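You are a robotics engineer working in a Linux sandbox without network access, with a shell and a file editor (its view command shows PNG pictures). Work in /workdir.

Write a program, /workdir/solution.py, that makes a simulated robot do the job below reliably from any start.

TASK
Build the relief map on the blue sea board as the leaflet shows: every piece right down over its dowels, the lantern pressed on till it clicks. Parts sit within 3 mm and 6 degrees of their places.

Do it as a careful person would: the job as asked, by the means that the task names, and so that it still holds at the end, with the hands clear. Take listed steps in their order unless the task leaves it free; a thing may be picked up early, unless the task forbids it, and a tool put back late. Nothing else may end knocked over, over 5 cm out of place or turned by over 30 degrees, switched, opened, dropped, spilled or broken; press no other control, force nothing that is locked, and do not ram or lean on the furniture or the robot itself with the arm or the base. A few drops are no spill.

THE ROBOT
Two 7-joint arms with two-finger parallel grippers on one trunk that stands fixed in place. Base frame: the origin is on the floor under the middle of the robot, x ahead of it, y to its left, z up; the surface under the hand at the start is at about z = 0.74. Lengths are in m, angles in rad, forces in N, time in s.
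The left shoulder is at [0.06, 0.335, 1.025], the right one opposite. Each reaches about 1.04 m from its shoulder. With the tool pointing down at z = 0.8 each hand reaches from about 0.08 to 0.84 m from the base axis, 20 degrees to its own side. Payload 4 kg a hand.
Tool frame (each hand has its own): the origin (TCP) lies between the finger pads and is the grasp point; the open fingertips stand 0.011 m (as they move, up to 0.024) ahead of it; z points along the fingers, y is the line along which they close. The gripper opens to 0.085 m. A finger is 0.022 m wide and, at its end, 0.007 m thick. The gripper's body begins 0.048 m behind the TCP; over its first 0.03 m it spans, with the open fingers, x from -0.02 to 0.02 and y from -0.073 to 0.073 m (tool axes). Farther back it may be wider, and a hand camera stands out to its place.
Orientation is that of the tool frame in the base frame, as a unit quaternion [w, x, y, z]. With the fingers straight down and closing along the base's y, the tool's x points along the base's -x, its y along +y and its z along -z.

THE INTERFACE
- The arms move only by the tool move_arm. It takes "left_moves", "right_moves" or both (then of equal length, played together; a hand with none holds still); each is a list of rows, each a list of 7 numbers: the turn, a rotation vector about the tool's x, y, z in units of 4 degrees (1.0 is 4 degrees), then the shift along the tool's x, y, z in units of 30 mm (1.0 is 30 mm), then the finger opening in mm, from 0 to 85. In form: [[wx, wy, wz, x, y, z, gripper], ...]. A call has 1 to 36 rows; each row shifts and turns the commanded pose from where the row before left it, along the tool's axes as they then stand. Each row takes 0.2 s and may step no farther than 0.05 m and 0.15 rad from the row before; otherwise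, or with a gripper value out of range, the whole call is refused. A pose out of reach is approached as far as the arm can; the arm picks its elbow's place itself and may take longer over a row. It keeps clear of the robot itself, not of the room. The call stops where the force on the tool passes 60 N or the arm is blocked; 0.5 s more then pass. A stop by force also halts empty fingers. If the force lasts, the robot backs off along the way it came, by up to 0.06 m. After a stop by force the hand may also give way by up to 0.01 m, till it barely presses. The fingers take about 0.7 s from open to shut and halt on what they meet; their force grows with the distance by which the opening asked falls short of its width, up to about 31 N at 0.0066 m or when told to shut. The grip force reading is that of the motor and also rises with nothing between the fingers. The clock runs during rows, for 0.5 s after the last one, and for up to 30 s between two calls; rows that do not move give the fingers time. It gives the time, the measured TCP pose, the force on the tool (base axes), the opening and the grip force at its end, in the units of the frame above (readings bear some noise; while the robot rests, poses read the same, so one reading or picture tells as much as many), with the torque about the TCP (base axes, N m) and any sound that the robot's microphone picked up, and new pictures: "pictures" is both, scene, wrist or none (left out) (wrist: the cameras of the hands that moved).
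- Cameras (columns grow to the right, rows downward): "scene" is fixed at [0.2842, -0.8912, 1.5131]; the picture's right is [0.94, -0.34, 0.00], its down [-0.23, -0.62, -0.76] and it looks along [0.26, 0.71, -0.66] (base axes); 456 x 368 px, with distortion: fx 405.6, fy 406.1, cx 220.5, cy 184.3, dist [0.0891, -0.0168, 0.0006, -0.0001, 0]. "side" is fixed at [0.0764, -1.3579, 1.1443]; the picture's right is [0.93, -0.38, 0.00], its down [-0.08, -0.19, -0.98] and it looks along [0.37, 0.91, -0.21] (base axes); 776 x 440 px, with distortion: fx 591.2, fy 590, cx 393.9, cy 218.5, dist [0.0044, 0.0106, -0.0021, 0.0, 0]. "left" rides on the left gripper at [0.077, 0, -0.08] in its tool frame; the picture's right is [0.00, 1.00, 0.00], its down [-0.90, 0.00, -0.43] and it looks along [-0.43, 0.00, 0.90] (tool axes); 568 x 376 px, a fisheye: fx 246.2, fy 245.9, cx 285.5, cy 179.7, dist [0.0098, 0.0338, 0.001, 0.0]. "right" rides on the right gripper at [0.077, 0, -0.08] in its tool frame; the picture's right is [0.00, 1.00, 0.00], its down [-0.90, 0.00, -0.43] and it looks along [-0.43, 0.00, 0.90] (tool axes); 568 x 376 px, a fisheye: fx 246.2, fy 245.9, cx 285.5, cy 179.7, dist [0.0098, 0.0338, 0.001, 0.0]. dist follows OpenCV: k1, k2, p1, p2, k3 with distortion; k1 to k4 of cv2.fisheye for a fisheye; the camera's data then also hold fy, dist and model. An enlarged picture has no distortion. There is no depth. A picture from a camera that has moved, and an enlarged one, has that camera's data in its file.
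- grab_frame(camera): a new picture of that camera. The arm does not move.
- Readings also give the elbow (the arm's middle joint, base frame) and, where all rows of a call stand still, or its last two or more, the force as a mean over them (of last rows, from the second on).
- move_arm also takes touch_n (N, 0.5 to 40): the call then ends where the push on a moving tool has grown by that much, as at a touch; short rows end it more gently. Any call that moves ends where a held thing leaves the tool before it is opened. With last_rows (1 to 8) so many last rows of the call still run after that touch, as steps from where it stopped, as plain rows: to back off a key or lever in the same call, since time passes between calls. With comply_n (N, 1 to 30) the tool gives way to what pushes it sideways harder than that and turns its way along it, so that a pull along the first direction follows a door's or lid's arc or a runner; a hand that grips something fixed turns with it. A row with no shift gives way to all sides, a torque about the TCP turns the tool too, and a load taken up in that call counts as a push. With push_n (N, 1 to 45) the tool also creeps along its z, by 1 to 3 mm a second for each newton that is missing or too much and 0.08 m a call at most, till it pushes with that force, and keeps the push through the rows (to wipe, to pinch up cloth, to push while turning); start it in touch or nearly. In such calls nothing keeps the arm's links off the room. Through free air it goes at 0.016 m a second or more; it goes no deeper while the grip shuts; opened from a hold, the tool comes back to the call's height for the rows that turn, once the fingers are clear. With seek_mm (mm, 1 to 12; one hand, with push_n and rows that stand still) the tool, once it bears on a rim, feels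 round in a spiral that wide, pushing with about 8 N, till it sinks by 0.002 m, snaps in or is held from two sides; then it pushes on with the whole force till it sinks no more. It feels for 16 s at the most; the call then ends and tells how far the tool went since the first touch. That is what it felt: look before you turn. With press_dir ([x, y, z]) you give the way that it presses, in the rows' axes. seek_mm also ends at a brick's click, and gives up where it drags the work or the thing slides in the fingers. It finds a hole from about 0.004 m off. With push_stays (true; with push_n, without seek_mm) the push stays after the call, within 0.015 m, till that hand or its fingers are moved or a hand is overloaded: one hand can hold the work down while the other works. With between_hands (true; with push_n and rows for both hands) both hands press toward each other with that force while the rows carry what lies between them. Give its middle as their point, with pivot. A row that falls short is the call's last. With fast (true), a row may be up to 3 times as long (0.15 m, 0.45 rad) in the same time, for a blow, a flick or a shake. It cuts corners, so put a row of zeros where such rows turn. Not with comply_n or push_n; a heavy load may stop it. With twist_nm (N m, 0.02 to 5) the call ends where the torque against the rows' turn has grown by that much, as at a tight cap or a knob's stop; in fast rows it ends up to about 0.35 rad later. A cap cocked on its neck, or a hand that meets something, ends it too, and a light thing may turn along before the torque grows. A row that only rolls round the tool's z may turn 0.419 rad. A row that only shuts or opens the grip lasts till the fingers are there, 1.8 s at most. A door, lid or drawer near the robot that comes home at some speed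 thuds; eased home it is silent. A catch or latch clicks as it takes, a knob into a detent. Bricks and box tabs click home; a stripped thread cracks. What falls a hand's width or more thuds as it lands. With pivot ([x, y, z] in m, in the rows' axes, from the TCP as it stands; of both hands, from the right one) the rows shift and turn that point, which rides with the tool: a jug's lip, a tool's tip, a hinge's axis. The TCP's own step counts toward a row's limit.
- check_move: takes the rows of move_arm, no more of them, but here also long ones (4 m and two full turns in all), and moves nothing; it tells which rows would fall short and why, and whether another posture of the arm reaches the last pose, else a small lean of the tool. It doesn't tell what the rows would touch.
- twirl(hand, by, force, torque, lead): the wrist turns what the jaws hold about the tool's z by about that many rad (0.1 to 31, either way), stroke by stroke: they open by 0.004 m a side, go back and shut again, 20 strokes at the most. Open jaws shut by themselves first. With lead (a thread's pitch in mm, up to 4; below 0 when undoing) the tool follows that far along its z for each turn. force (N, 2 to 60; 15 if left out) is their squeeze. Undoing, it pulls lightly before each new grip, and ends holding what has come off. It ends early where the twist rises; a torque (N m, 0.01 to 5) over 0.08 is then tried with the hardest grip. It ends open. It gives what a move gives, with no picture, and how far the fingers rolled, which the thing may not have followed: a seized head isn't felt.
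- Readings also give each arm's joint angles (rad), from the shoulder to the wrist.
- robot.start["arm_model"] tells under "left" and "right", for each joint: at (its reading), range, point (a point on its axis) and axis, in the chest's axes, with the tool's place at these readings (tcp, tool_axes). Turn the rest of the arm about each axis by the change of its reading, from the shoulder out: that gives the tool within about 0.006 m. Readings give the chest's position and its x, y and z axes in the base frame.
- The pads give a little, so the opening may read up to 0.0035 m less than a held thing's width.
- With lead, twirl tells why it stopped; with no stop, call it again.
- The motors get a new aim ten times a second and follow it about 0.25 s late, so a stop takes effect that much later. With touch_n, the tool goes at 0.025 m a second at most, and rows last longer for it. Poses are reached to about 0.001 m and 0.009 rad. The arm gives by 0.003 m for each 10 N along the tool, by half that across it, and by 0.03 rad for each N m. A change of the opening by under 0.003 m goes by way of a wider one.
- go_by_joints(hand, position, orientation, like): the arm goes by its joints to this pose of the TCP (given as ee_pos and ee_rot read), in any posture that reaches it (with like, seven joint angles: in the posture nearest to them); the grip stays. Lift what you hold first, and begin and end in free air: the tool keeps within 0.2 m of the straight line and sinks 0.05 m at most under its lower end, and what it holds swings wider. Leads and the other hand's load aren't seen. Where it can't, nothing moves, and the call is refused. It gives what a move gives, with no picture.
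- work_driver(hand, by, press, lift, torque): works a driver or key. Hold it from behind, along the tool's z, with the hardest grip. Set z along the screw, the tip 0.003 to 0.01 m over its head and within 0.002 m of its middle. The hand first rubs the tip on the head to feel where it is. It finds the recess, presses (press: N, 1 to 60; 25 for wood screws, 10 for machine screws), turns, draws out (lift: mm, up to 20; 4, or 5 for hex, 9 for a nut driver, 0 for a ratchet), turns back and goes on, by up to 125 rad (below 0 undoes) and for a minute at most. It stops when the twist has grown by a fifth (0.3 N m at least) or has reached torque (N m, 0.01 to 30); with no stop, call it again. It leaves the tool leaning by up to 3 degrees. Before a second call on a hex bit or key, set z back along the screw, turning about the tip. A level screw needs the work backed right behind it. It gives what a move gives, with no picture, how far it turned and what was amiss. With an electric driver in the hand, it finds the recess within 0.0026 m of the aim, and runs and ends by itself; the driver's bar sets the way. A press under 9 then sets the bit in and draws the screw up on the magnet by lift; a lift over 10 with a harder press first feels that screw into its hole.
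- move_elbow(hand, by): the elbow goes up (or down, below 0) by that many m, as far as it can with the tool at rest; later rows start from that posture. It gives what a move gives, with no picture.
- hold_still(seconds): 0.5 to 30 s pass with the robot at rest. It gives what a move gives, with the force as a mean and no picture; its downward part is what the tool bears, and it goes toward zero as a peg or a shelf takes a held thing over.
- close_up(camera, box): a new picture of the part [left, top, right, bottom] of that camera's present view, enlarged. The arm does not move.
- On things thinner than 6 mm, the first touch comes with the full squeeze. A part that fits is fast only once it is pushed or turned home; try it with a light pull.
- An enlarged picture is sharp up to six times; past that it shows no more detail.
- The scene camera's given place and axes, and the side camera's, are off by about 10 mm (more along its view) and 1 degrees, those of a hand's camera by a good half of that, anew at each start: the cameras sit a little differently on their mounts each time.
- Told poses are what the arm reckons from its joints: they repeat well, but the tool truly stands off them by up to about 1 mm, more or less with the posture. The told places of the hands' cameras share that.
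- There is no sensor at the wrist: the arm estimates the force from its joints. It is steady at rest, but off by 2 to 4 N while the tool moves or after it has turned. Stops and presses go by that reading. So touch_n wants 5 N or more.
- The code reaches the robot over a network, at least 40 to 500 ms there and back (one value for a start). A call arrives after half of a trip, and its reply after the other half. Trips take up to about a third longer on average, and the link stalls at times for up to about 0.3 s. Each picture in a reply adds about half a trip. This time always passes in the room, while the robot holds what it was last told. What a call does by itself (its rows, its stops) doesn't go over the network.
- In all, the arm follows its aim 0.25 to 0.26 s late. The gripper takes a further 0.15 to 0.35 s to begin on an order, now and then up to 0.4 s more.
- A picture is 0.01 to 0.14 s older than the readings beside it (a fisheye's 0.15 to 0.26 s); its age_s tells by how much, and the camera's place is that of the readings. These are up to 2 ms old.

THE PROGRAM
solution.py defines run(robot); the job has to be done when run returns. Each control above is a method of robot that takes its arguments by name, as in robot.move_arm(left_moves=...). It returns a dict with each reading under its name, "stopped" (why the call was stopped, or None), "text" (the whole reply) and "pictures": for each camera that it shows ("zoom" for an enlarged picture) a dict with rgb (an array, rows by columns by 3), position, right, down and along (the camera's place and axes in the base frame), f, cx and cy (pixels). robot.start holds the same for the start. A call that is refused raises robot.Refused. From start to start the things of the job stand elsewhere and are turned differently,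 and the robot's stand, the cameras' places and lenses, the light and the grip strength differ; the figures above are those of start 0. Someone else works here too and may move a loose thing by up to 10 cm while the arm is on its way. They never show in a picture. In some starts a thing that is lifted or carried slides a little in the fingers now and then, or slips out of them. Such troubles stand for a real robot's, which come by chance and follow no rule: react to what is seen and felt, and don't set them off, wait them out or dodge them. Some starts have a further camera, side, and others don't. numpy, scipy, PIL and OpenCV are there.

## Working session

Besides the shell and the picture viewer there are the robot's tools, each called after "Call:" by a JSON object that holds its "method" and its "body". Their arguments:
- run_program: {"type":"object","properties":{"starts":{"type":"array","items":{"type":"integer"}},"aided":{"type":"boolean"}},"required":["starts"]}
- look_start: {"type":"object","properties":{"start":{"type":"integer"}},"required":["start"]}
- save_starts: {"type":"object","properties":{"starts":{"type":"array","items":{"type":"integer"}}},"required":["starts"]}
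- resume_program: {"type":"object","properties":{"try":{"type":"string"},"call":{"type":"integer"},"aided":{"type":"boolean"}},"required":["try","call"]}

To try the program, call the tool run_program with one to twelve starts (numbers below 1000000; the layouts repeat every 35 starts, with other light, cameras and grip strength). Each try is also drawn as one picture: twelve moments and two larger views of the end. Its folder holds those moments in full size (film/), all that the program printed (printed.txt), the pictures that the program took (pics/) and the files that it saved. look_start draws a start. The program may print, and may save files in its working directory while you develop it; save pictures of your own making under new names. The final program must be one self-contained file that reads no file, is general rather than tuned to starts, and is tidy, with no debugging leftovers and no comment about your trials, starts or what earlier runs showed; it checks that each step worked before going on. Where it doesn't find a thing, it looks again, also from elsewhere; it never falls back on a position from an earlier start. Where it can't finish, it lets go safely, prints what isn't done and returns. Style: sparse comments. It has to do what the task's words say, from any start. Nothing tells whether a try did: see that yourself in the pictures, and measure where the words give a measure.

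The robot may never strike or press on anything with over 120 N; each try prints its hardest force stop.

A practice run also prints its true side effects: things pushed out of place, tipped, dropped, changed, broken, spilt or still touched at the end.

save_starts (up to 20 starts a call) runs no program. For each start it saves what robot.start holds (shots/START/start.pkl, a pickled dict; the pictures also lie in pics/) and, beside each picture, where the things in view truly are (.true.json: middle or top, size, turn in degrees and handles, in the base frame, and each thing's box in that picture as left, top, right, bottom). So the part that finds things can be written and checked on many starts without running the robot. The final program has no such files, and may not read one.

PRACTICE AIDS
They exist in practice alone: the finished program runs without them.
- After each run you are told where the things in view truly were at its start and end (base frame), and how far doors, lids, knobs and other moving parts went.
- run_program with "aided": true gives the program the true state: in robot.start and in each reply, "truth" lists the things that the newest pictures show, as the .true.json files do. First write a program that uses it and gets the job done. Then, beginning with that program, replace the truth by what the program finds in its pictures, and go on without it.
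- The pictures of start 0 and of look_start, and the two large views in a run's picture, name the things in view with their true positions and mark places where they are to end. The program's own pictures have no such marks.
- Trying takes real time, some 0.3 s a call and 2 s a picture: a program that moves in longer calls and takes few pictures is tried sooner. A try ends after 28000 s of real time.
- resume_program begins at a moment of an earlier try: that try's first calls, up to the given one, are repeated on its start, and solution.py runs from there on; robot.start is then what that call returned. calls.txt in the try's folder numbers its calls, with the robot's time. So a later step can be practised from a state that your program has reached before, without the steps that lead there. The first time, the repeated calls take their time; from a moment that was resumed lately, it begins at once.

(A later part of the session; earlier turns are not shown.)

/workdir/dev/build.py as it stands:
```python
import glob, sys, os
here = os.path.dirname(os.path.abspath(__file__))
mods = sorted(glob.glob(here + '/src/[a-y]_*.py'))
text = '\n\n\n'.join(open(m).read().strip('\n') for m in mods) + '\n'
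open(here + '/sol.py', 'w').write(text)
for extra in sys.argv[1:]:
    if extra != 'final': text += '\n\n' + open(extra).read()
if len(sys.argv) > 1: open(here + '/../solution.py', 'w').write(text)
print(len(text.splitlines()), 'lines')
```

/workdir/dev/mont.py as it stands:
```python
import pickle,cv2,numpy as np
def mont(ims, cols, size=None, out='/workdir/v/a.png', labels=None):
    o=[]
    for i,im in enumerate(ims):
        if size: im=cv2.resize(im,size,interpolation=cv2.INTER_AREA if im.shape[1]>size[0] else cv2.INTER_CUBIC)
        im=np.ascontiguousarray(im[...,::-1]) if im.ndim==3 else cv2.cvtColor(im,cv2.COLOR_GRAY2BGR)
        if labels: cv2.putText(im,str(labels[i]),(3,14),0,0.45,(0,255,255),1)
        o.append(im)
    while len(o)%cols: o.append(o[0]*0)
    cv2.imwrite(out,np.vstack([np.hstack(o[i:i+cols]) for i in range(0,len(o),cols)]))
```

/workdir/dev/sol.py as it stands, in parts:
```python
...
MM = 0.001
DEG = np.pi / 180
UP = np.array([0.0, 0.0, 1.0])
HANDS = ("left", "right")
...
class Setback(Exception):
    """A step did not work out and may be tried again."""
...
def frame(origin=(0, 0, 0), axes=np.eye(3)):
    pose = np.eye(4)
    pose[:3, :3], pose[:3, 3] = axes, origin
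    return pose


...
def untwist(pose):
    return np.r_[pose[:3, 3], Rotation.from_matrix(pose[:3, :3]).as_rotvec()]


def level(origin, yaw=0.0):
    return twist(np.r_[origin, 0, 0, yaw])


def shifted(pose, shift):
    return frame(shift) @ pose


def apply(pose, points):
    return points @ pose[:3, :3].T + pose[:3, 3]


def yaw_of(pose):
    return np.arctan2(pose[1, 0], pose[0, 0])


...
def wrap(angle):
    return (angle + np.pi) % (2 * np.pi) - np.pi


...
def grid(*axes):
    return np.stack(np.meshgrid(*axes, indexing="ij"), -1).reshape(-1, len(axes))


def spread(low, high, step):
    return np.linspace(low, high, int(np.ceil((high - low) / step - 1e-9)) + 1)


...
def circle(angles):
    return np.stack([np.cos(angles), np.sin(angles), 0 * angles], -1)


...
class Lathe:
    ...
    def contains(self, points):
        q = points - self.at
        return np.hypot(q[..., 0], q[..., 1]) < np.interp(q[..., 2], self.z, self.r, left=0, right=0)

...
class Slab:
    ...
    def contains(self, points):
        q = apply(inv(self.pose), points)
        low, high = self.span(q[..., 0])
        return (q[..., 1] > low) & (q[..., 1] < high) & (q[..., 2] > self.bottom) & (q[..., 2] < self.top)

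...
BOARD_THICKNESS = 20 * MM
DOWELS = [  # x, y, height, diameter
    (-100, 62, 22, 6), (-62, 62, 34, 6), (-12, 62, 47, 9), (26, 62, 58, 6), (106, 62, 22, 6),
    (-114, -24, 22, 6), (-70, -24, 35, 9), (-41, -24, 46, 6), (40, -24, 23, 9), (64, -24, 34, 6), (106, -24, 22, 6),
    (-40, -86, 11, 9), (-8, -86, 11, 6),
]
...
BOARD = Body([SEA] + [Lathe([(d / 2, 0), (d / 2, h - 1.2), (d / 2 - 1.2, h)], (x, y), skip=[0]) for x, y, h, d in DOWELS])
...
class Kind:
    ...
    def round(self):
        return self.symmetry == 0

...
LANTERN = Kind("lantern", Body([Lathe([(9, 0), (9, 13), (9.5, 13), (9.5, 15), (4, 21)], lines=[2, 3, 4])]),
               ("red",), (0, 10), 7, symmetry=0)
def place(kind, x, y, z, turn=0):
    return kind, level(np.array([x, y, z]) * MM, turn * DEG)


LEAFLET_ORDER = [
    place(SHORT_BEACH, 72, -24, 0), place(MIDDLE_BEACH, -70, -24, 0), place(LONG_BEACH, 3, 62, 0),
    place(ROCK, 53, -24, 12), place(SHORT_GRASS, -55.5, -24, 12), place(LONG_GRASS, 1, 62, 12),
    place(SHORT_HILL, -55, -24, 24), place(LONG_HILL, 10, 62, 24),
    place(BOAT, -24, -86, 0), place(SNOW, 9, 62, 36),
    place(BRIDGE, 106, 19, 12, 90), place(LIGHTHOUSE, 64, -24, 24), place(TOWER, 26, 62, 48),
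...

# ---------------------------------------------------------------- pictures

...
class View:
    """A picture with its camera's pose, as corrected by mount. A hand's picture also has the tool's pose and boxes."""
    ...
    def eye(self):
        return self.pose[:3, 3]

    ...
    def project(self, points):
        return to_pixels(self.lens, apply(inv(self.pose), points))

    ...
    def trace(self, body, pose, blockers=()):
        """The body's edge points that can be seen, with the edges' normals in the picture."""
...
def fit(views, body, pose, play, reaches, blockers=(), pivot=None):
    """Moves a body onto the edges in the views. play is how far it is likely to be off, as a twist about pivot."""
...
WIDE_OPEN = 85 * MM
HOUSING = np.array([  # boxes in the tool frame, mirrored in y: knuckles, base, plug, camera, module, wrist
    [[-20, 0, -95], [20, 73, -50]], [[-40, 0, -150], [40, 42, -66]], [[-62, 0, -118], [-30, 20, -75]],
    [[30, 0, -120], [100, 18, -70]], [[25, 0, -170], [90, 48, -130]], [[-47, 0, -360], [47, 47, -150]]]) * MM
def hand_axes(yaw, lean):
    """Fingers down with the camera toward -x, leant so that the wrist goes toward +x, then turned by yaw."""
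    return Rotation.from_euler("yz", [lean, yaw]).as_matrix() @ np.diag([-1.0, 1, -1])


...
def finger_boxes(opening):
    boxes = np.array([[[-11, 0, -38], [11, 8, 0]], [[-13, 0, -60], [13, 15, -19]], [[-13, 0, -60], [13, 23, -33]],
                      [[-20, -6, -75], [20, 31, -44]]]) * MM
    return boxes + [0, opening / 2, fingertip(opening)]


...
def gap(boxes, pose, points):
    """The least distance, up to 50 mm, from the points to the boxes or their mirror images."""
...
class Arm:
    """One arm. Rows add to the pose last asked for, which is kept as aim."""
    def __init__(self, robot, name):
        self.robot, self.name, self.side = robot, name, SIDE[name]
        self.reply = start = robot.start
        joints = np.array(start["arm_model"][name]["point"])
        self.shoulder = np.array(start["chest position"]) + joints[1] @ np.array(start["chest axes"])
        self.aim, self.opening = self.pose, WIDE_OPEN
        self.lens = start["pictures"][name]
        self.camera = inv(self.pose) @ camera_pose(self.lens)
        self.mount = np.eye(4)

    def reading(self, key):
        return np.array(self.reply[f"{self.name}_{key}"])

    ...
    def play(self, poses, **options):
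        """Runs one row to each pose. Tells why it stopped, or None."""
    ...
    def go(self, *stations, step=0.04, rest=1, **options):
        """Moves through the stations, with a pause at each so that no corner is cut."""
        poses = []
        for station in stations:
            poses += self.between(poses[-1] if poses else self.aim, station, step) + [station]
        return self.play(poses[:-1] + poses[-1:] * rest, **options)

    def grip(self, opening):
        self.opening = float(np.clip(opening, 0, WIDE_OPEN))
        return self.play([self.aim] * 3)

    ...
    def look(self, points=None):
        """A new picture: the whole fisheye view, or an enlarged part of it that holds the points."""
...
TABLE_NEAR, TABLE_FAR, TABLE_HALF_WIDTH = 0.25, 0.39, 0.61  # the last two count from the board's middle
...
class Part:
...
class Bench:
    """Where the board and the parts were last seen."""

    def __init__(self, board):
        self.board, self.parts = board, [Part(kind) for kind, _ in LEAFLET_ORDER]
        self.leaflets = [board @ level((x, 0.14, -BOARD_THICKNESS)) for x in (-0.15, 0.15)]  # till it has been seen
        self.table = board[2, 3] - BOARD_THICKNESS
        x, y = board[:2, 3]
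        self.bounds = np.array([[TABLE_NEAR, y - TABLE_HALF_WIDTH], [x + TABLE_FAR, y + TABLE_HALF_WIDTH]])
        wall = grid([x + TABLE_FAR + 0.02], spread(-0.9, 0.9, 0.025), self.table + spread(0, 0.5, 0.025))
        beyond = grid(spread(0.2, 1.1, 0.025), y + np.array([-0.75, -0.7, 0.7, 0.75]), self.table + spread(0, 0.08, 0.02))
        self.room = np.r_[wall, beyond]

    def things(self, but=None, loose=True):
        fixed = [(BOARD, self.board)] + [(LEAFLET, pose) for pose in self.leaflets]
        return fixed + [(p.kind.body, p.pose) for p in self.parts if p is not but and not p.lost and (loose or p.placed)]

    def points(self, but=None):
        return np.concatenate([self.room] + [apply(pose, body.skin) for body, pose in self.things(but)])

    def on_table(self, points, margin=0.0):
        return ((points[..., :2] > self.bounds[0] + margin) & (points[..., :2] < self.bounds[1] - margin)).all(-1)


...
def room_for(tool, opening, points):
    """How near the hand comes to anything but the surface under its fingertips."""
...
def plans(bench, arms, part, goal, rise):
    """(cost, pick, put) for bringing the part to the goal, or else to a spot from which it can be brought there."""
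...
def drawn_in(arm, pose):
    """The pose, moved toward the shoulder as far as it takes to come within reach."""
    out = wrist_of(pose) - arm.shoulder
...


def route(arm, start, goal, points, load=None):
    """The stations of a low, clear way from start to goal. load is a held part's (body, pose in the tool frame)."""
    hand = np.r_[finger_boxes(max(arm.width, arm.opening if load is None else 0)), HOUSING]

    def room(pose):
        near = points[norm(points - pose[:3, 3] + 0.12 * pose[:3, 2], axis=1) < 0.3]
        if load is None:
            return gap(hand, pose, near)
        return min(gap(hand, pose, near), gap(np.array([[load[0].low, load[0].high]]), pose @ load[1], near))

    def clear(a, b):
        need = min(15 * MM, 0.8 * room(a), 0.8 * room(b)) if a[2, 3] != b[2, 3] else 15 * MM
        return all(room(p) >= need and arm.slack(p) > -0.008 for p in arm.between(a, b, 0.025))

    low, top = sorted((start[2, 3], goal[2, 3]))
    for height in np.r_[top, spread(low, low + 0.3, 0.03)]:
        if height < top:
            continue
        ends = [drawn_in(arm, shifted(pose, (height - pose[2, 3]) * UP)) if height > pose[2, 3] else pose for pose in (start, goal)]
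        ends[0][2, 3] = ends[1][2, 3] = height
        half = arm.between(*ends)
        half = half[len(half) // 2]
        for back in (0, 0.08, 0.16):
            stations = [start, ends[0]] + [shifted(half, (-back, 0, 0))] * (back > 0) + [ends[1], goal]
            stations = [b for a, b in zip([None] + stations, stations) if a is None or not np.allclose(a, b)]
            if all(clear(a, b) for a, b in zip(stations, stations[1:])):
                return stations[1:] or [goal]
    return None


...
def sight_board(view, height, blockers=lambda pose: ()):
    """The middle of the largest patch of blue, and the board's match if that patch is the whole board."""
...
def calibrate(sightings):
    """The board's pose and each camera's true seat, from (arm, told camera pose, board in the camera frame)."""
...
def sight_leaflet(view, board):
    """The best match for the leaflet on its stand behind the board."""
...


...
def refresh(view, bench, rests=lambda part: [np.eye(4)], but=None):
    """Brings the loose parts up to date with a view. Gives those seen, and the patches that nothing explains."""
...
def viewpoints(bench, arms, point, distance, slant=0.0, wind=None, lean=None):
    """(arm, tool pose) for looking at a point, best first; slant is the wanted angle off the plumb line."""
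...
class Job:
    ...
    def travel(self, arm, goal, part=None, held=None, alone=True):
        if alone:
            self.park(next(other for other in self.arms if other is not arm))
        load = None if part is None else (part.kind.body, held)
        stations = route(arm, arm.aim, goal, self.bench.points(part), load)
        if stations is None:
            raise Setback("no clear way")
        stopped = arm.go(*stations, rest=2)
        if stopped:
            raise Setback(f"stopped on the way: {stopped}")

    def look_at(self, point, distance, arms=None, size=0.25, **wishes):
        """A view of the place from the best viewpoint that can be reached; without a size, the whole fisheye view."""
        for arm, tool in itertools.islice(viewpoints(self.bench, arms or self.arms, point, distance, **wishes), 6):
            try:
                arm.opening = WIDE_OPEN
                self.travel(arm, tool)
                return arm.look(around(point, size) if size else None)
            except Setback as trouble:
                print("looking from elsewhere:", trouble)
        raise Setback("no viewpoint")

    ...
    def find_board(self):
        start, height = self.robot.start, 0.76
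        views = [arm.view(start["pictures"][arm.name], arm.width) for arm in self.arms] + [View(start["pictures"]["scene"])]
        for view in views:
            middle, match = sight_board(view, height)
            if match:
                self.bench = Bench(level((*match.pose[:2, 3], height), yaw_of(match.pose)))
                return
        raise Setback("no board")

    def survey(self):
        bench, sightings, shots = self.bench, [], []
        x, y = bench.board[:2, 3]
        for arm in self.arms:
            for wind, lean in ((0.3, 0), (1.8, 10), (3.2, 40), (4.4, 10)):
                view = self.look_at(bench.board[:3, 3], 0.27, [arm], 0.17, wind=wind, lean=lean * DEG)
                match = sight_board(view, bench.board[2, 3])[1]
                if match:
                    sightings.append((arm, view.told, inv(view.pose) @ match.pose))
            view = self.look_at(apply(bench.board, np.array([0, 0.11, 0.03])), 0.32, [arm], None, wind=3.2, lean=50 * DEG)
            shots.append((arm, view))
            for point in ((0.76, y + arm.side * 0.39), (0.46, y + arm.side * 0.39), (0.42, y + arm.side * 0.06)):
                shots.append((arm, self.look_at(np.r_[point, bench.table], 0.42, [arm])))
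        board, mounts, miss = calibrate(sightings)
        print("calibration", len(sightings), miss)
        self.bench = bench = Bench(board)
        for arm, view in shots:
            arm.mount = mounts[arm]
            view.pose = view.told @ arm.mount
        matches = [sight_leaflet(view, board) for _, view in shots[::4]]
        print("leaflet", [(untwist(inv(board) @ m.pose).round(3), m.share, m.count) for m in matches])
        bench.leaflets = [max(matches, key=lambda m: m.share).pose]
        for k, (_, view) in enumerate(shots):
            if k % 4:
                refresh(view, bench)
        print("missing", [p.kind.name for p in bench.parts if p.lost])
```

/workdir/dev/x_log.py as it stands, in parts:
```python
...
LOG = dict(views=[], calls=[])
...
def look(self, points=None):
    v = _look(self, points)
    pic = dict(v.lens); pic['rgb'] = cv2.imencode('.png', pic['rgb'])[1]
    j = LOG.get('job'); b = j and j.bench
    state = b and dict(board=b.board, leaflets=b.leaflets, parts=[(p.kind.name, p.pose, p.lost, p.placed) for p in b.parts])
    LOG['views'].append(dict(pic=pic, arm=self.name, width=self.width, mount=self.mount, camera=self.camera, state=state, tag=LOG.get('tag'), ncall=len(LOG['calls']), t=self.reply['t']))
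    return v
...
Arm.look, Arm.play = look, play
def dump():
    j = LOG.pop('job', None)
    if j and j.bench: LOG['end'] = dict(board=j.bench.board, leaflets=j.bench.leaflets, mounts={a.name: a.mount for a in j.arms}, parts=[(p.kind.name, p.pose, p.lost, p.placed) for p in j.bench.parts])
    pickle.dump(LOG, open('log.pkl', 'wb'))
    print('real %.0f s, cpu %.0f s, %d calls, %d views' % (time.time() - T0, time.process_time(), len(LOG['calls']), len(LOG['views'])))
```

```bash
cd /workdir/dev; python - <<'E'
p='src/f_plan.py'; s=open(p).read()
s=s.replace('''    def on_table(self''','''    def move_board(self, pose):
        pose = level((*pose[:2, 3], self.board[2, 3]), yaw_of(pose))
        for part in self.parts:
            if part.placed:
                part.pose = pose @ inv(self.board) @ part.pose
        self.board = pose

    def on_table(self''')
open(p,'w').write(s)
E
cat > src/h_job.py <<'E'
# ---------------------------------------------------------------- the job

HOVER = 55 * MM
IN_HAND = [2 * MM, 1 * MM, 2 * MM, 0.02, 0.05, 0.05]
IN_VIEW = [1.5 * MM, 1.5 * MM, 0.7 * MM, 0.003, 0.003, 0.01]


def around(point, size):
    return point + grid(*[(-size, 0, size)] * 2, [0])


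def facing_like(kind, pose, other):
    """The pose, turned as near to the other as the part's symmetry allows."""
    turn = yaw_of(inv(pose) @ other)
    return pose @ level((0, 0, 0), turn if kind.round else turn - wrap(turn * kind.symmetry) / kind.symmetry)


def pegs(kind, spot):
    """The tips of what the part goes over, in the frame of its place."""
    tips = np.array([(0, 0, 6.5)]) * MM if kind is LANTERN else apply(inv(spot), np.array(DOWELS)[:, :3] * MM)
    return tips[kind.body.contains(tips * [1, 1, 0] + MM * UP)]


class Job:
    def __init__(self, robot):
        self.robot = robot
        self.arms = [Arm(robot, name) for name in HANDS]
        self.bench = None

    # -- moving about

    def park(self, arm):
        rest = frame((0.36, 0.56 * arm.side, self.bench.table + 0.27), hand_axes(arm.side * 1.6, 0))
        if norm(arm.aim[:3, 3] - rest[:3, 3]) > 0.02:
            self.travel(arm, rest, alone=False)

    def travel(self, arm, goal, alone=True):
        if alone:
            self.park(next(other for other in self.arms if other is not arm))
        stations = route(arm, arm.aim, goal, self.bench.points(arm.load))
        if stations is None:
            raise Setback("no clear way")
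        stopped = arm.go(*stations, rest=2)
        if stopped:
            raise Setback(f"stopped on the way: {stopped}")

    def look_at(self, point, distance, arms=None, size=0.25, **wishes):
        """A view of the place from the best viewpoint that can be reached; without a size, the whole fisheye view."""
        for arm, tool in itertools.islice(viewpoints(self.bench, arms or self.arms, point, distance, **wishes), 6):
            try:
                arm.opening = WIDE_OPEN
                self.travel(arm, tool)
                return arm.look(around(point, size) if size else None)
            except Setback as trouble:
                print("looking from elsewhere:", trouble)
        raise Setback("no viewpoint")

    # -- finding things

    def find_board(self):
        start, height = self.robot.start, 0.76
        views = [arm.view(start["pictures"][arm.name], arm.width) for arm in self.arms] + [View(start["pictures"]["scene"])]
        for view in views:
            middle, match = sight_board(view, height)
            if match:
                self.bench = Bench(level((*match.pose[:2, 3], height), yaw_of(match.pose)))
                return
        raise Setback("no board")

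    def survey(self):
        sightings, leaflets = [], []
        for arm in self.arms:
            for wind, lean in ((0.3, 0), (1.8, 10), (4.4, 10), (3.2, 30)):
                view = self.look_at(self.bench.board[:3, 3], 0.27, [arm], 0.17, wind=wind, lean=lean * DEG)
                match = sight_board(view, self.bench.board[2, 3])[1]
                if match:
                    sightings.append((arm, view.told, inv(view.pose) @ match.pose))
            board, mounts, miss = calibrate(sightings)
            note("calibration", len(sightings), miss)
            self.bench.set_board(board)
            for other, mount in mounts.items():
                other.mount = mount
            view = self.look_at(apply(board, np.array([0, 0.13, 0.03])), 0.32, [arm], None, wind=3.2, lean=50 * DEG)
            leaflets.append(sight_leaflet(view, board))
            note("leaflet", untwist(inv(board) @ leaflets[-1].pose).round(3), leaflets[-1].share, leaflets[-1].count)
            self.bench.leaflets = [max(leaflets, key=lambda match: match.share).pose]
            for x, y in ((0.76, 0.39), (0.46, 0.39), (0.42, 0.06)):
                spot = np.array([x, board[1, 3] + arm.side * y, self.bench.table])
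                refresh(self.look_at(spot, 0.42, [arm]), self.bench)
        note("missing", [p.kind.name for p in self.bench.parts if p.lost])

    def seek(self, kind):
        raise Setback(f"the {kind.name} is not to be seen")

    # -- handling

    def take(self, part, pick):
        arm, kind, bench = pick.arm, part.kind, self.bench
        arm.opening = pick.opening
        self.travel(arm, drawn_in(arm, shifted(pick.tool, HOVER * UP)))
        view = arm.look(np.r_[apply(part.pose, kind.body.skin), around(part.middle, 0.04)])
        if part not in refresh(view, bench)[0]:
            part.lost = True
            raise Setback(f"the {kind.name} is not where it was")
        pose = facing_like(kind, part.pose, pick.pose)
        moved = untwist(inv(pick.pose) @ pose)
        note("take", arm.name, "lean %.0f" % (pick.grasp.lean / DEG), "moved", moved[:3] / MM, "%.1f" % (moved[5] / DEG))
        if norm(moved[:3]) > 12 * MM or abs(moved[5]) > 10 * DEG:
            raise Setback(f"the {kind.name} has been moved")
        tool = pose @ pick.grasp.tool
        if room_for(tool, pick.opening, bench.points(part)) < MM:
            raise Setback(f"there is no room round the {kind.name}")
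        stopped = arm.go(shifted(tool, 0.03 * UP), step=0.02) or arm.go(tool, step=4 * MM, touch_n=9)
        if stopped:
            raise Setback(f"the fingers met something over the {kind.name}: {stopped}")
        arm.grip(0)
        note("width %.1f of %.1f" % (arm.width / MM, pick.grasp.width / MM), arm.reading("grip_force"), arm.reading("wrist_force"))
        if not -8 * MM < arm.width - pick.grasp.width < 3 * MM:
            arm.grip(pick.opening)
            raise Setback(f"the grip missed the {kind.name}")
        arm.load, arm.held = part, inv(arm.pose) @ pose

    def gauge(self, arm, spot):
        """From one picture: how the load sits in the hand, and the pose of its place."""
        kind, bench = arm.load.kind, self.bench
        guess = arm.pose @ arm.held
        view = arm.look(np.r_[apply(guess, kind.body.skin), around(apply(bench.board @ spot, np.zeros(3)), 0.06)])
        hold = fit([view], kind.body, guess, IN_HAND, np.array([4, 2, 1, 0.6]) * MM, pivot=view.tool)
        others = [(p.kind.body, p.pose) for p in bench.parts if p.placed] + [(kind.body, hold.pose)]
        board = fit([view], BOARD, bench.board, IN_VIEW, np.array([3, 1.5, 0.8]) * MM, others)
        note("  hold %.2f %d" % (hold.share, hold.count), show(inv(guess) @ hold.pose), "board %.2f %d" % (board.share, board.count), show(inv(bench.board) @ board.pose))
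        arm.held = inv(view.tool) @ hold.pose
        return facing_like(kind, board.pose @ spot, hold.pose)

    def insert(self, arm, spot, put):
        part, kind = arm.load, arm.load.kind
        tips = pegs(kind, spot)
        height = tips[:, 2].max() + 5 * MM
        self.travel(arm, shifted(put.pose, height * UP) @ inv(arm.held))
        for attempt in range(4):
            goal = self.gauge(arm, spot)
            off = inv(goal) @ arm.pose @ arm.held
            if attempt:
                height = apply(off, tips * [1, 1, 0])[:, 2].max() + 1.5 * MM
            note("  off", show(off))
            seat = goal @ inv(arm.held)
            stopped = arm.go(shifted(seat, height * UP), step=4 * MM, rest=2)
            note("  aligned", show(inv(goal) @ arm.pose @ arm.held))
            stopped = arm.go(shifted(seat, -1.5 * MM * UP), step=1.8 * MM, rest=2, touch_n=8)
            left = (arm.pose @ arm.held)[2, 3] - goal[2, 3]
            note("  down", stopped, show(inv(goal) @ arm.pose @ arm.held), arm.reading("wrist_force"), arm.reading("torque"))
            if left < 1.0 * MM:
                break
            arm.go(shifted(arm.pose, 2 * MM * UP), rest=2)
        if kind is LANTERN:
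            note(arm.reply["text"])
            arm.play([arm.aim] * 12, push_n=20, press_dir=[float(v) for v in -arm.aim[2, :3]])
            note(arm.reply["text"], show(inv(goal) @ arm.pose @ arm.held))
            arm.aim = arm.pose
        part.pose, part.placed = facing_like(kind, self.bench.board @ spot, goal), True
        self.release(arm, put.opening)
        view = arm.look(np.r_[apply(part.pose, kind.body.skin), around(part.middle, 0.06)])
        others = [(p.kind.body, p.pose) for p in self.bench.parts if p.placed]
        board = fit([view], BOARD, self.bench.board, IN_VIEW, np.array([3, 1.5, 0.8]) * MM, others)
        goal = facing_like(kind, board.pose @ spot, part.pose)
        there = fit([view], kind.body, goal, [MM, MM, 2 * MM, 0.02, 0.02, 0.02], np.array([3, 1.5, 0.8]) * MM, self.bench.things(part))
        note("  set %.2f %d" % (there.share, there.count), show(inv(goal) @ there.pose), "board %.2f %d" % (board.share, board.count), show(inv(self.bench.board) @ board.pose))

    def release(self, arm, opening):
        arm.grip(opening)
        arm.load = None
        arm.go(shifted(arm.aim, 0.03 * UP), drawn_in(arm, shifted(arm.aim, HOVER * UP)), step=0.015, rest=2)

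    def put_down(self, arm, put):
        part = arm.load
        seat = put.pose @ inv(arm.held)
        self.travel(arm, shifted(seat, 0.02 * UP))
        arm.go(shifted(seat, -1.5 * MM * UP), step=1.8 * MM, rest=2, touch_n=6)
        part.pose = put.pose
        self.release(arm, put.opening)

    def step(self, kind, spot):
        """Brings a part of this kind to its place, or nearer. Tells whether it is in place."""
        bench, goal = self.bench, self.bench.board @ spot
        loose = [p for p in bench.parts if p.kind is kind and not p.placed and not p.lost]
        if not loose:
            self.seek(kind)
            return False
        rise = max(pegs(kind, spot)[:, 2].max() + 5 * MM, 0.03)
        found = [(*plan, part) for part in loose for plan in plans(bench, self.arms, part, goal, rise)[:1]]
        if not found:
            raise Setback(f"no way to take the {kind.name}")
        _, pick, put, part = min(found, key=lambda plan: plan[0])
        self.take(part, pick)
        if put.pose is not goal:
            self.put_down(pick.arm, put)
            return False
        self.insert(pick.arm, spot, put)
        return True
E
python - <<'E'
p='/workdir/dev/src/f_plan.py'; s=open(p).read()
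old=s[s.index("    def __init__(self, board):"):s.index("    def things(self")]
new='''    def __init__(self, board):
        self.parts = [Part(kind) for kind, _ in LEAFLET_ORDER]
        self.leaflets = [board @ level((x, 0.14, -BOARD_THICKNESS)) for x in (-0.15, 0.15)]  # till it has been seen
        self.set_board(board)

    def set_board(self, board):
        self.board, self.table = board, board[2, 3] - BOARD_THICKNESS
        x, y = board[:2, 3]
        self.bounds = np.array([[TABLE_NEAR, y - TABLE_HALF_WIDTH], [x + TABLE_FAR, y + TABLE_HALF_WIDTH]])
        wall = grid([x + TABLE_FAR + 0.02], spread(-0.9, 0.9, 0.025), self.table + spread(0, 0.5, 0.025))
        beyond = grid(spread(0.2, 1.1, 0.025), y + np.array([-0.75, -0.7, 0.7, 0.75]), self.table + spread(0, 0.08, 0.02))
        self.room = np.r_[wall, beyond]

'''
s=s.replace(old,new)
s=s.replace('''def route(arm, start, goal, points, load=None):
    """The stations of a low, clear way from start to goal. load is a held part's (body, pose in the tool frame)."""
    hand = np.r_[finger_boxes(max(arm.width, arm.opening if load is None else 0)), HOUSING]
''','''def route(arm, start, goal, points):
    """The stations of a low, clear way from start to goal, for the hand and its load."""
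    hand = np.r_[finger_boxes(max(arm.width, arm.opening)), HOUSING]
''')
s=s.replace('''        if load is None:
            return gap(hand, pose, near)
        return min(gap(hand, pose, near), gap(np.array([[load[0].low, load[0].high]]), pose @ load[1], near))
''','''        if arm.load is None:
            return gap(hand, pose, near)
        body = arm.load.kind.body
        return min(gap(hand, pose, near), gap(np.array([[body.low, body.high]]), pose @ arm.held, near))
''')
open(p,'w').write(s)
p='/workdir/dev/src/e_arm.py'; s=open(p).read()
s=s.replace("        self.mount = np.eye(4)\n","        self.mount = np.eye(4)\n        self.load = self.held = None  # the part in the hand and its pose in the tool frame\n")
open(p,'w').write(s)
p='/workdir/dev/x_log.py'; s=open(p).read()
s=s.replace("def dump():",'''def note(*a): print('[%d]' % LOG.get('n', 0), *a)
def show(P):
    x = untwist(P); return '(%.1f %.1f %.1f | %.1f %.1f %.1f)' % (*x[:3] / MM, *x[3:] / DEG)
def count_calls(robot):
    for name in ('move_arm', 'close_up', 'grab_frame', 'check_move', 'hold_still'):
        def wrapped(*a, _f=getattr(robot, name), **k):
            LOG['n'] = LOG.get('n', 0) + 1
            return _f(*a, **k)
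        try: setattr(robot, name, wrapped)
        except Exception: pass
def dump():''')
s=s.replace("state=state, tag","state=state, held=self.held if self.load else None, load=self.load and self.load.kind.name, n=LOG.get('n'), tag")
open(p,'w').write(s)
E
cat > x1.py <<'E'
def run(robot):
    count_calls(robot)
    job = LOG['job'] = Job(robot)
    try:
        job.find_board(); job.survey()
        for kind, spot in LEAFLET_ORDER[:3]:
            note('==', kind.name)
            for attempt in range(3):
                try:
                    if job.step(kind, spot): break
                except Setback as trouble:
                    note('SETBACK', trouble)
                    if any(a.load for a in job.arms): return
    finally:
        dump()
E
python build.py x_log.py x1.py; python -c "
from sol import *
for k,s in LEAFLET_ORDER: print(k.name,(pegs(k,s)/MM).round().tolist())"; head -20 ../runs/009_start0/calls.txt
```

```text
1338 lines
short beach [[-32.0, 0.0, 23.0], [-8.0, 0.0, 34.0], [34.0, 0.0, 22.0]]
middle beach [[-44.0, 0.0, 22.0], [0.0, 0.0, 35.0], [29.0, 0.0, 46.0]]
long beach [[-103.0, 0.0, 22.0], [-65.0, 0.0, 34.0], [-15.0, 0.0, 47.0], [23.0, 0.0, 58.0], [103.0, 0.0, 22.0]]
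rock [[-13.0, 0.0, 11.0], [11.0, 0.0, 22.0]]
short grass [[-15.0, 0.0, 23.0], [14.0, 0.0, 34.0]]
long grass [[-63.0, 0.0, 22.0], [-13.0, 0.0, 35.0], [25.0, 0.0, 46.0]]
short hill [[-15.0, 0.0, 11.0], [14.0, 0.0, 22.0]]
long hill [[-22.0, 0.0, 23.0], [16.0, 0.0, 34.0]]
boat [[-16.0, 0.0, 11.0], [16.0, 0.0, 11.0]]
snow [[-21.0, 0.0, 11.0], [17.0, 0.0, 22.0]]
bridge [[43.0, 0.0, 10.0], [-43.0, 0.0, 10.0]]
lighthouse [[0.0, 0.0, 10.0]]
tower [[0.0, 0.0, 10.0]]
tree [[0.0, 0.0, 10.0]]
tree [[0.0, 0.0, 10.0]]
tree [[0.0, 0.0, 10.0]]
tree [[0.0, 0.0, 10.0]]
lantern [[0.0, 0.0, 6.0]]
1 4.3 s move_arm
2 7.3 s move_arm
3 7.5 s close_up
4 12.7 s move_arm
5 12.9 s close_up
6 16.8 s move_arm
7 17.1 s close_up
8 20.4 s move_arm
9 20.6 s close_up
```

Call:
{"method": "run_program", "body": {"starts": [0]}}

```text
start 0: the program ran to its end; ended at 200 s after 78 calls; force stops 0; side effects: none; picture: runs/010_start0/film.png
truly, at the start (base frame, m): long beach layer middle [0.644, 0.208, 0.746], turned 177.0 degrees; middle beach layer middle [0.585, 0.438, 0.746], turned 63.0 degrees; short beach layer middle [0.373, -0.355, 0.746], turned 88.0 degrees; long grass layer middle [0.795, 0.468, 0.746], turned 179.0 degrees; short grass layer middle [0.641, -0.338, 0.746], turned -136.0 degrees; rock layer middle [0.864, -0.283, 0.746], turned 156.0 degrees; long hill layer middle [0.727, 0.314, 0.746], turned -14.0 degrees; short hill layer middle [0.681, -0.536, 0.746], turned 134.0 degrees; snow layer middle [0.446, 0.334, 0.746], turned 121.0 degrees; model tree middle [0.746, -0.34, 0.762], turned -118.0 degrees; model tree middle [0.436, -0.136, 0.762], turned -172.0 degrees; model tree middle [0.536, -0.257, 0.762], turned 169.0 degrees; model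 tree middle [0.492, -0.399, 0.762], turned -3.0 degrees; castle tower middle [0.754, -0.416, 0.761], turned -34.0 degrees; model lighthouse middle [0.37, -0.136, 0.768], turned 30.0 degrees; model bridge middle [0.69, -0.235, 0.751], turned -31.0 degrees
truly, at the end (base frame, m): long beach layer middle [0.678, -0.032, 0.766], turned -90.0 degrees; middle beach layer middle [0.592, 0.04, 0.766], turned -90.0 degrees; short beach layer middle [0.593, -0.103, 0.766], turned -90.0 degrees; long grass layer middle [0.795, 0.468, 0.746], turned 179.0 degrees; short grass layer middle [0.641, -0.338, 0.746], turned -136.0 degrees; rock layer middle [0.864, -0.283, 0.746], turned 156.0 degrees; long hill layer middle [0.727, 0.314, 0.746], turned -14.0 degrees; short hill layer middle [0.681, -0.536, 0.746], turned 134.0 degrees; snow layer middle [0.446, 0.334, 0.746], turned 121.0 degrees; model tree middle [0.746, -0.34, 0.762], turned -118.0 degrees; model tree middle [0.436, -0.136, 0.762], turned -172.0 degrees; model tree middle [0.536, -0.257, 0.762], turned 169.0 degrees; model tree middle [0.492, -0.399, 0.762], turned -3.0 degrees; castle tower middle [0.754, -0.416, 0.761], turned -34.0 degrees; model lighthouse middle [0.37, -0.136, 0.768], turned 30.0 degrees; model bridge middle [0.69, -0.235, 0.751], turned -31.0 degrees
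[9] calibration 4 0.5649596082717463
[11] leaflet [-0.01  0.18 -0.02  0.   -0.   -0.03] 0.7697674418604651 430
[26] calibration 8 0.6429920731235307
[28] leaflet [-0.01  0.18 -0.02 -0.   -0.   -0.03] 0.7262180974477959 431
[34] missing []
[34] == short beach
[36] take right lean 20 moved [-0.35 -0.58 -0.05] -0.0
[39] width 53.9 of 53.6 30.4 [ 0.2  1.2 -0.4]
[41]   hold 1.00 147 (-0.6 1.1 -0.4 | -0.1 -0.0 0.1) board 0.99 76 (-0.3 0.1 -0.3 | 0.1 -0.0 -0.0)
[41]   off (-0.5 -0.3 38.3 | -0.2 -0.1 -0.1)
[42]   aligned (-0.3 -0.1 39.4 | -0.1 -0.2 -0.0)
[43]   down None (0.6 -0.2 0.6 | -0.2 -0.1 -0.1) [-2.2 -2.9  5.9] [ 0.37 -0.21  0.11]
[46]   set 1.00 141 (0.4 0.3 0.7 | 0.2 -0.2 0.1) board 0.92 102 (-0.0 0.4 0.1 | -0.1 0.0 -0.2)
[46] == middle beach
[49] take left lean 20 moved [ 0.49  1.04 -0.58] 0.2
[52] width 52.8 of 52.2 30.2 [-0.7  2.1 -0.6]
[54]   hold 1.00 147 (-0.8 1.3 -0.3 | -0.1 -0.2 -0.5) board 0.94 132 (-0.2 0.1 0.1 | -0.1 0.0 -0.0)
[54]   off (-0.1 1.0 51.8 | 0.2 -0.1 -0.4)
[55]   aligned (-0.6 0.0 51.5 | 0.2 -0.2 0.2)
[56]   down None (0.4 -0.1 1.2 | 0.3 -0.1 0.1) [ 3.8 -2.7  0.3] [0.31 0.19 0.04]
[58]   hold 0.87 146 (-0.5 -0.1 0.1 | -0.0 -0.7 -0.1) board 0.95 94 (-0.2 0.0 -0.0 | -0.0 0.1 0.0)
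[58]   off (0.2 -0.4 4.3 | 0.3 -0.8 0.1)
[59]   aligned (0.2 -0.4 8.1 | 0.3 -0.3 0.2)
[60]   down None (0.5 -0.2 0.6 | 0.0 -0.2 0.1) [ 0.6 -1.   1. ] [0.05 0.01 0.16]
[63]   set 1.00 159 (-0.5 -0.5 0.5 | 0.0 -0.2 0.0) board 0.95 94 (-0.2 -0.1 0.0 | -0.1 0.0 0.1)
[63] == long beach
[67] take right lean 30 moved [ 1.06 -1.01 -0.47] 0.2
[70] width 54.8 of 53.8 30.5 [-0.1 -0.2 -1.2]
[72]   hold 0.97 149 (-0.2 1.3 -0.4 | 0.1 -0.0 -0.0) board 0.92 159 (-0.2 -0.6 -0.1 | -0.2 0.0 0.1)
[72]   off (1.8 1.0 61.3 | 0.4 0.1 -0.5)
[73]   aligned (1.2 -0.6 62.0 | -0.1 0.3 0.0)
[75]   down None (0.7 -0.3 0.1 | 0.3 0.3 -0.1) [-0.5 -1.4  5.1] [-0.06 -0.13 -0.04]
[78]   set 0.96 154 (0.3 -0.3 1.1 | 0.7 -0.1 -0.0) board 0.94 264 (0.0 -0.6 -0.2 | -0.2 0.1 0.1)
real 318 s, cpu 10 s, 50 calls, 26 views
```

```bash
cd /workdir/dev; cat > lg.py <<'E'
from sol import *
from mont import mont
import pickle, glob, sys, time
np.set_printoptions(precision=2,suppress=True,linewidth=200)
K={k.name:k for k,_ in LEAFLET_ORDER}
def load(run):
    d=sorted(glob.glob('/workdir/runs/%s*'%run))[0]
    return pickle.load(open(d+'/log.pkl','rb'))
def pic(e):
    p=dict(e['pic']); p['rgb']=cv2.imdecode(p['rgb'],1); return p
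def view(e):
    a=Arm.__new__(Arm); a.mount,a.camera=e['mount'],e['camera']
    return a.view(pic(e),e['width'])
def bench(e):
    s=e['state']; b=Bench(s['board']); b.leaflets=s['leaflets']
    for p,(n,pose,lost,placed) in zip(b.parts,s['parts']): p.pose,p.lost,p.placed=pose,lost,placed
    return b
def draw(v,body,pose,im=None,col=(255,0,255),bl=()):
    im=v.lens['rgb'].copy() if im is None else im
    for p in v.project(v.trace(body,pose,bl)[0]): cv2.circle(im,tuple(int(a) for a in p*16),14,col,-1,cv2.LINE_AA,4)
    return im
def show(P):
    x = untwist(P); return '(%.1f %.1f %.1f | %.1f %.1f %.1f)' % (*x[:3] / MM, *x[3:] / DEG)
if __name__=='__main__':
    L=load(sys.argv[1]); ns=[int(a) for a in sys.argv[2:]]
    es=[e for e in L['views'] if e['n'] in ns] if ns else L['views'][-12:]
    mont([pic(e)['rgb'] for e in es],min(4,len(es)),(380,380) if len(es)>3 else (500,500),labels=[e['n'] for e in es])
E
python lg.py 010; python - <<'E'
from lg import *
L=load('010'); print(L['end']['board'][:3,3]*1000)
t=0;r=0
for c in L['calls']: print(c['arm'][0],c['n'],'%.1f %.1f'%(c['t']-t,c['real']-r),end=' | '); t,r=c['t'],c['real']
E
```

```text
[617.22 -29.97 758.8 ]
r 17 4.3 5.1 | l 11 3.0 2.9 | l 20 5.4 8.0 | l 17 4.8 6.9 | l 11 3.6 5.3 | l 8 3.0 5.9 | l 20 5.6 8.2 | l 10 3.8 6.5 | l 10 3.5 5.7 | l 21 5.5 6.6 | r 20 4.9 5.0 | r 17 4.7 6.3 | r 17 4.8 5.7 | r 11 3.5 5.3 | r 8 3.1 4.0 | r 20 5.5 7.7 | r 10 4.9 7.5 | r 10 3.4 5.3 | r 23 6.2 8.2 | r 3 1.7 3.9 | r 9 2.6 2.8 | r 3 1.9 3.0 | r 31 7.1 14.4 | r 3 1.7 4.6 | r 25 5.7 9.9 | r 3 2.2 3.8 | r 8 2.3 2.7 | r 35 8.3 11.3 | l 20 4.8 6.3 | l 3 1.7 4.4 | l 9 2.5 3.5 | l 3 2.0 2.9 | l 34 7.7 15.5 | l 3 1.7 5.1 | l 32 7.2 14.0 | l 3 1.3 3.4 | l 5 2.1 5.7 | l 7 2.2 4.1 | l 3 1.7 2.7 | l 8 2.3 2.6 | l 36 8.5 12.0 | r 38 9.2 11.1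 | r 3 1.8 4.0 | r 9 2.5 2.8 | r 3 2.0 2.6 | r 27 6.4 10.8 | r 3 1.7 4.8 | r 38 9.1 18.3 | r 3 2.1 4.5 | r 8 2.4 2.8 | 
```

View /workdir/v/a.png

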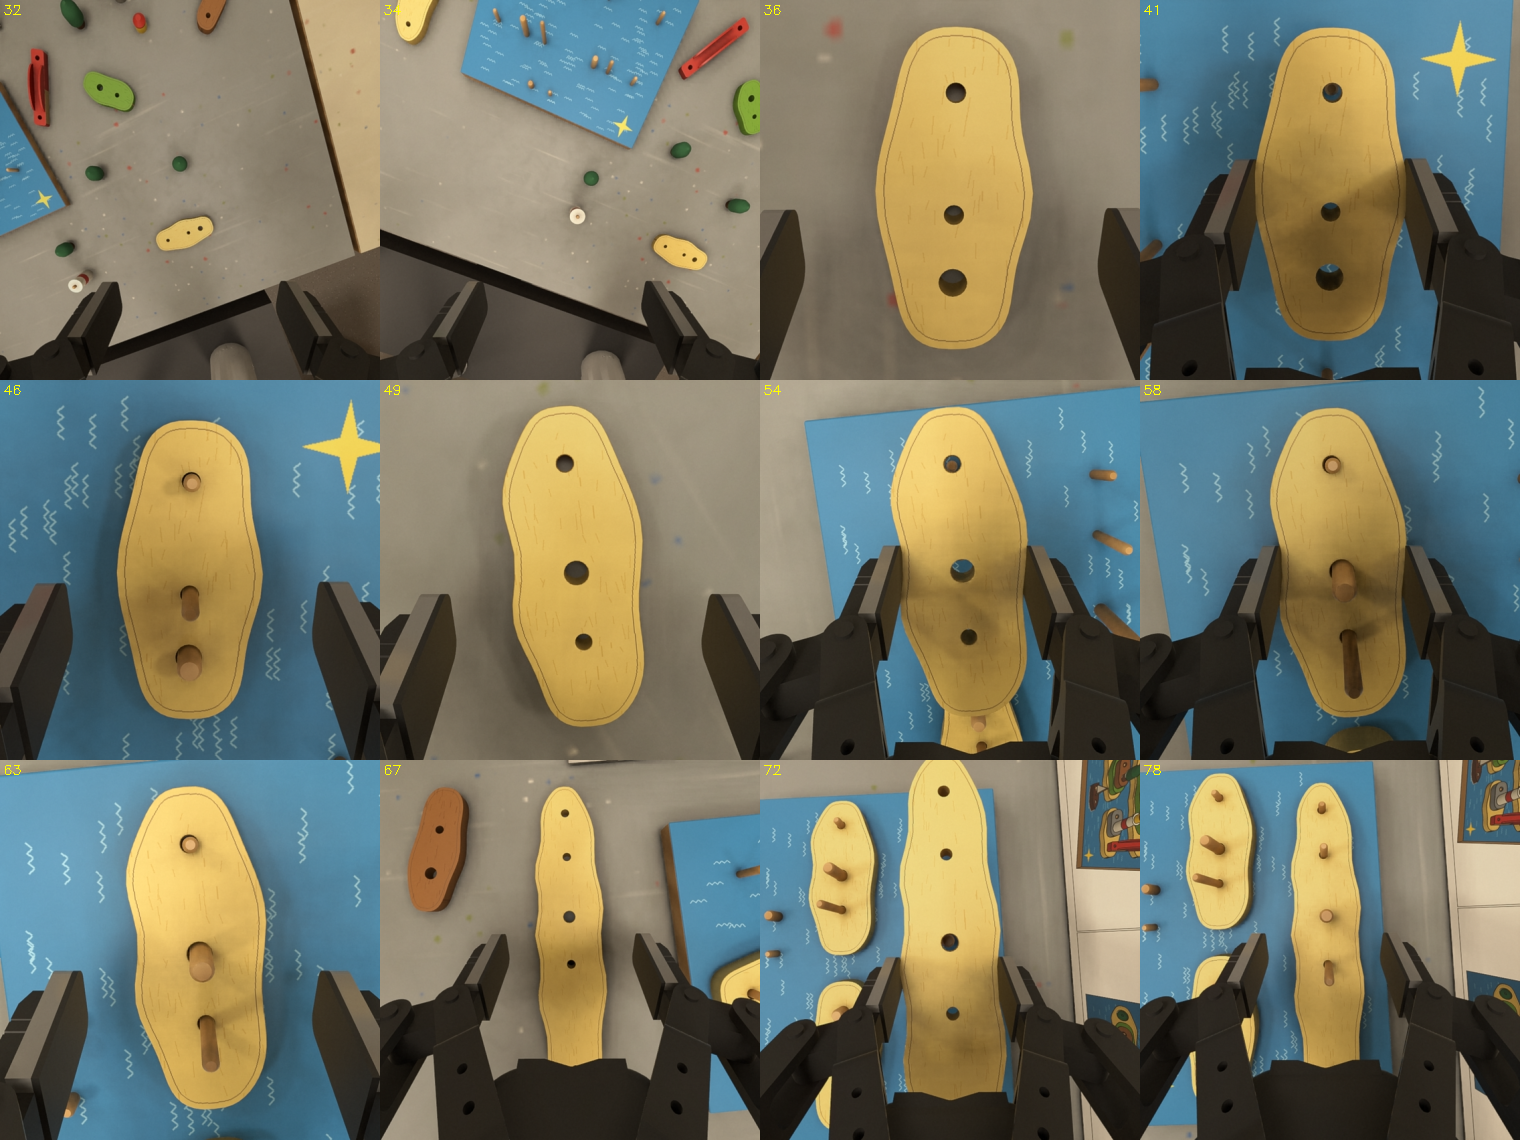

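```bash
cd /workdir/dev; sed -i 's/if left < 1.0 \* MM:/if left < 1.8 * MM:/; s/shifted(seat, -1.5 \* MM \* UP), step=1.8 \* MM, rest=2, touch_n=8/shifted(seat, -0.7 * MM * UP), step=2.2 * MM, rest=2, touch_n=8/' src/h_job.py
cat > x1.py <<'E'
def run(robot):
    count_calls(robot)
    job = LOG['job'] = Job(robot)
    try:
        job.find_board(); job.survey()
        for kind, spot in LEAFLET_ORDER:
            note('==', kind.name)
            for attempt in range(4):
                try:
                    if job.step(kind, spot): break
                except Setback as trouble:
                    note('SETBACK', trouble)
                    if any(a.load for a in job.arms): return
            else: return
    finally:
        dump()
E
python - <<'E'
p='x_log.py'; s=open(p).read()
s=s.replace("def note(*a): print('[%d]' % LOG.get('n', 0), *a)","""def note(*a):
    line = ' '.join(map(str, ('[%d]' % LOG.get('n', 0),) + a))
    open('notes.txt', 'a').write(line + '\\n')
    if a[0] == 'SETBACK': print(line[:160])""")
open(p,'w').write(s)
E
python build.py x_log.py x1.py
```

```text
1342 lines
```

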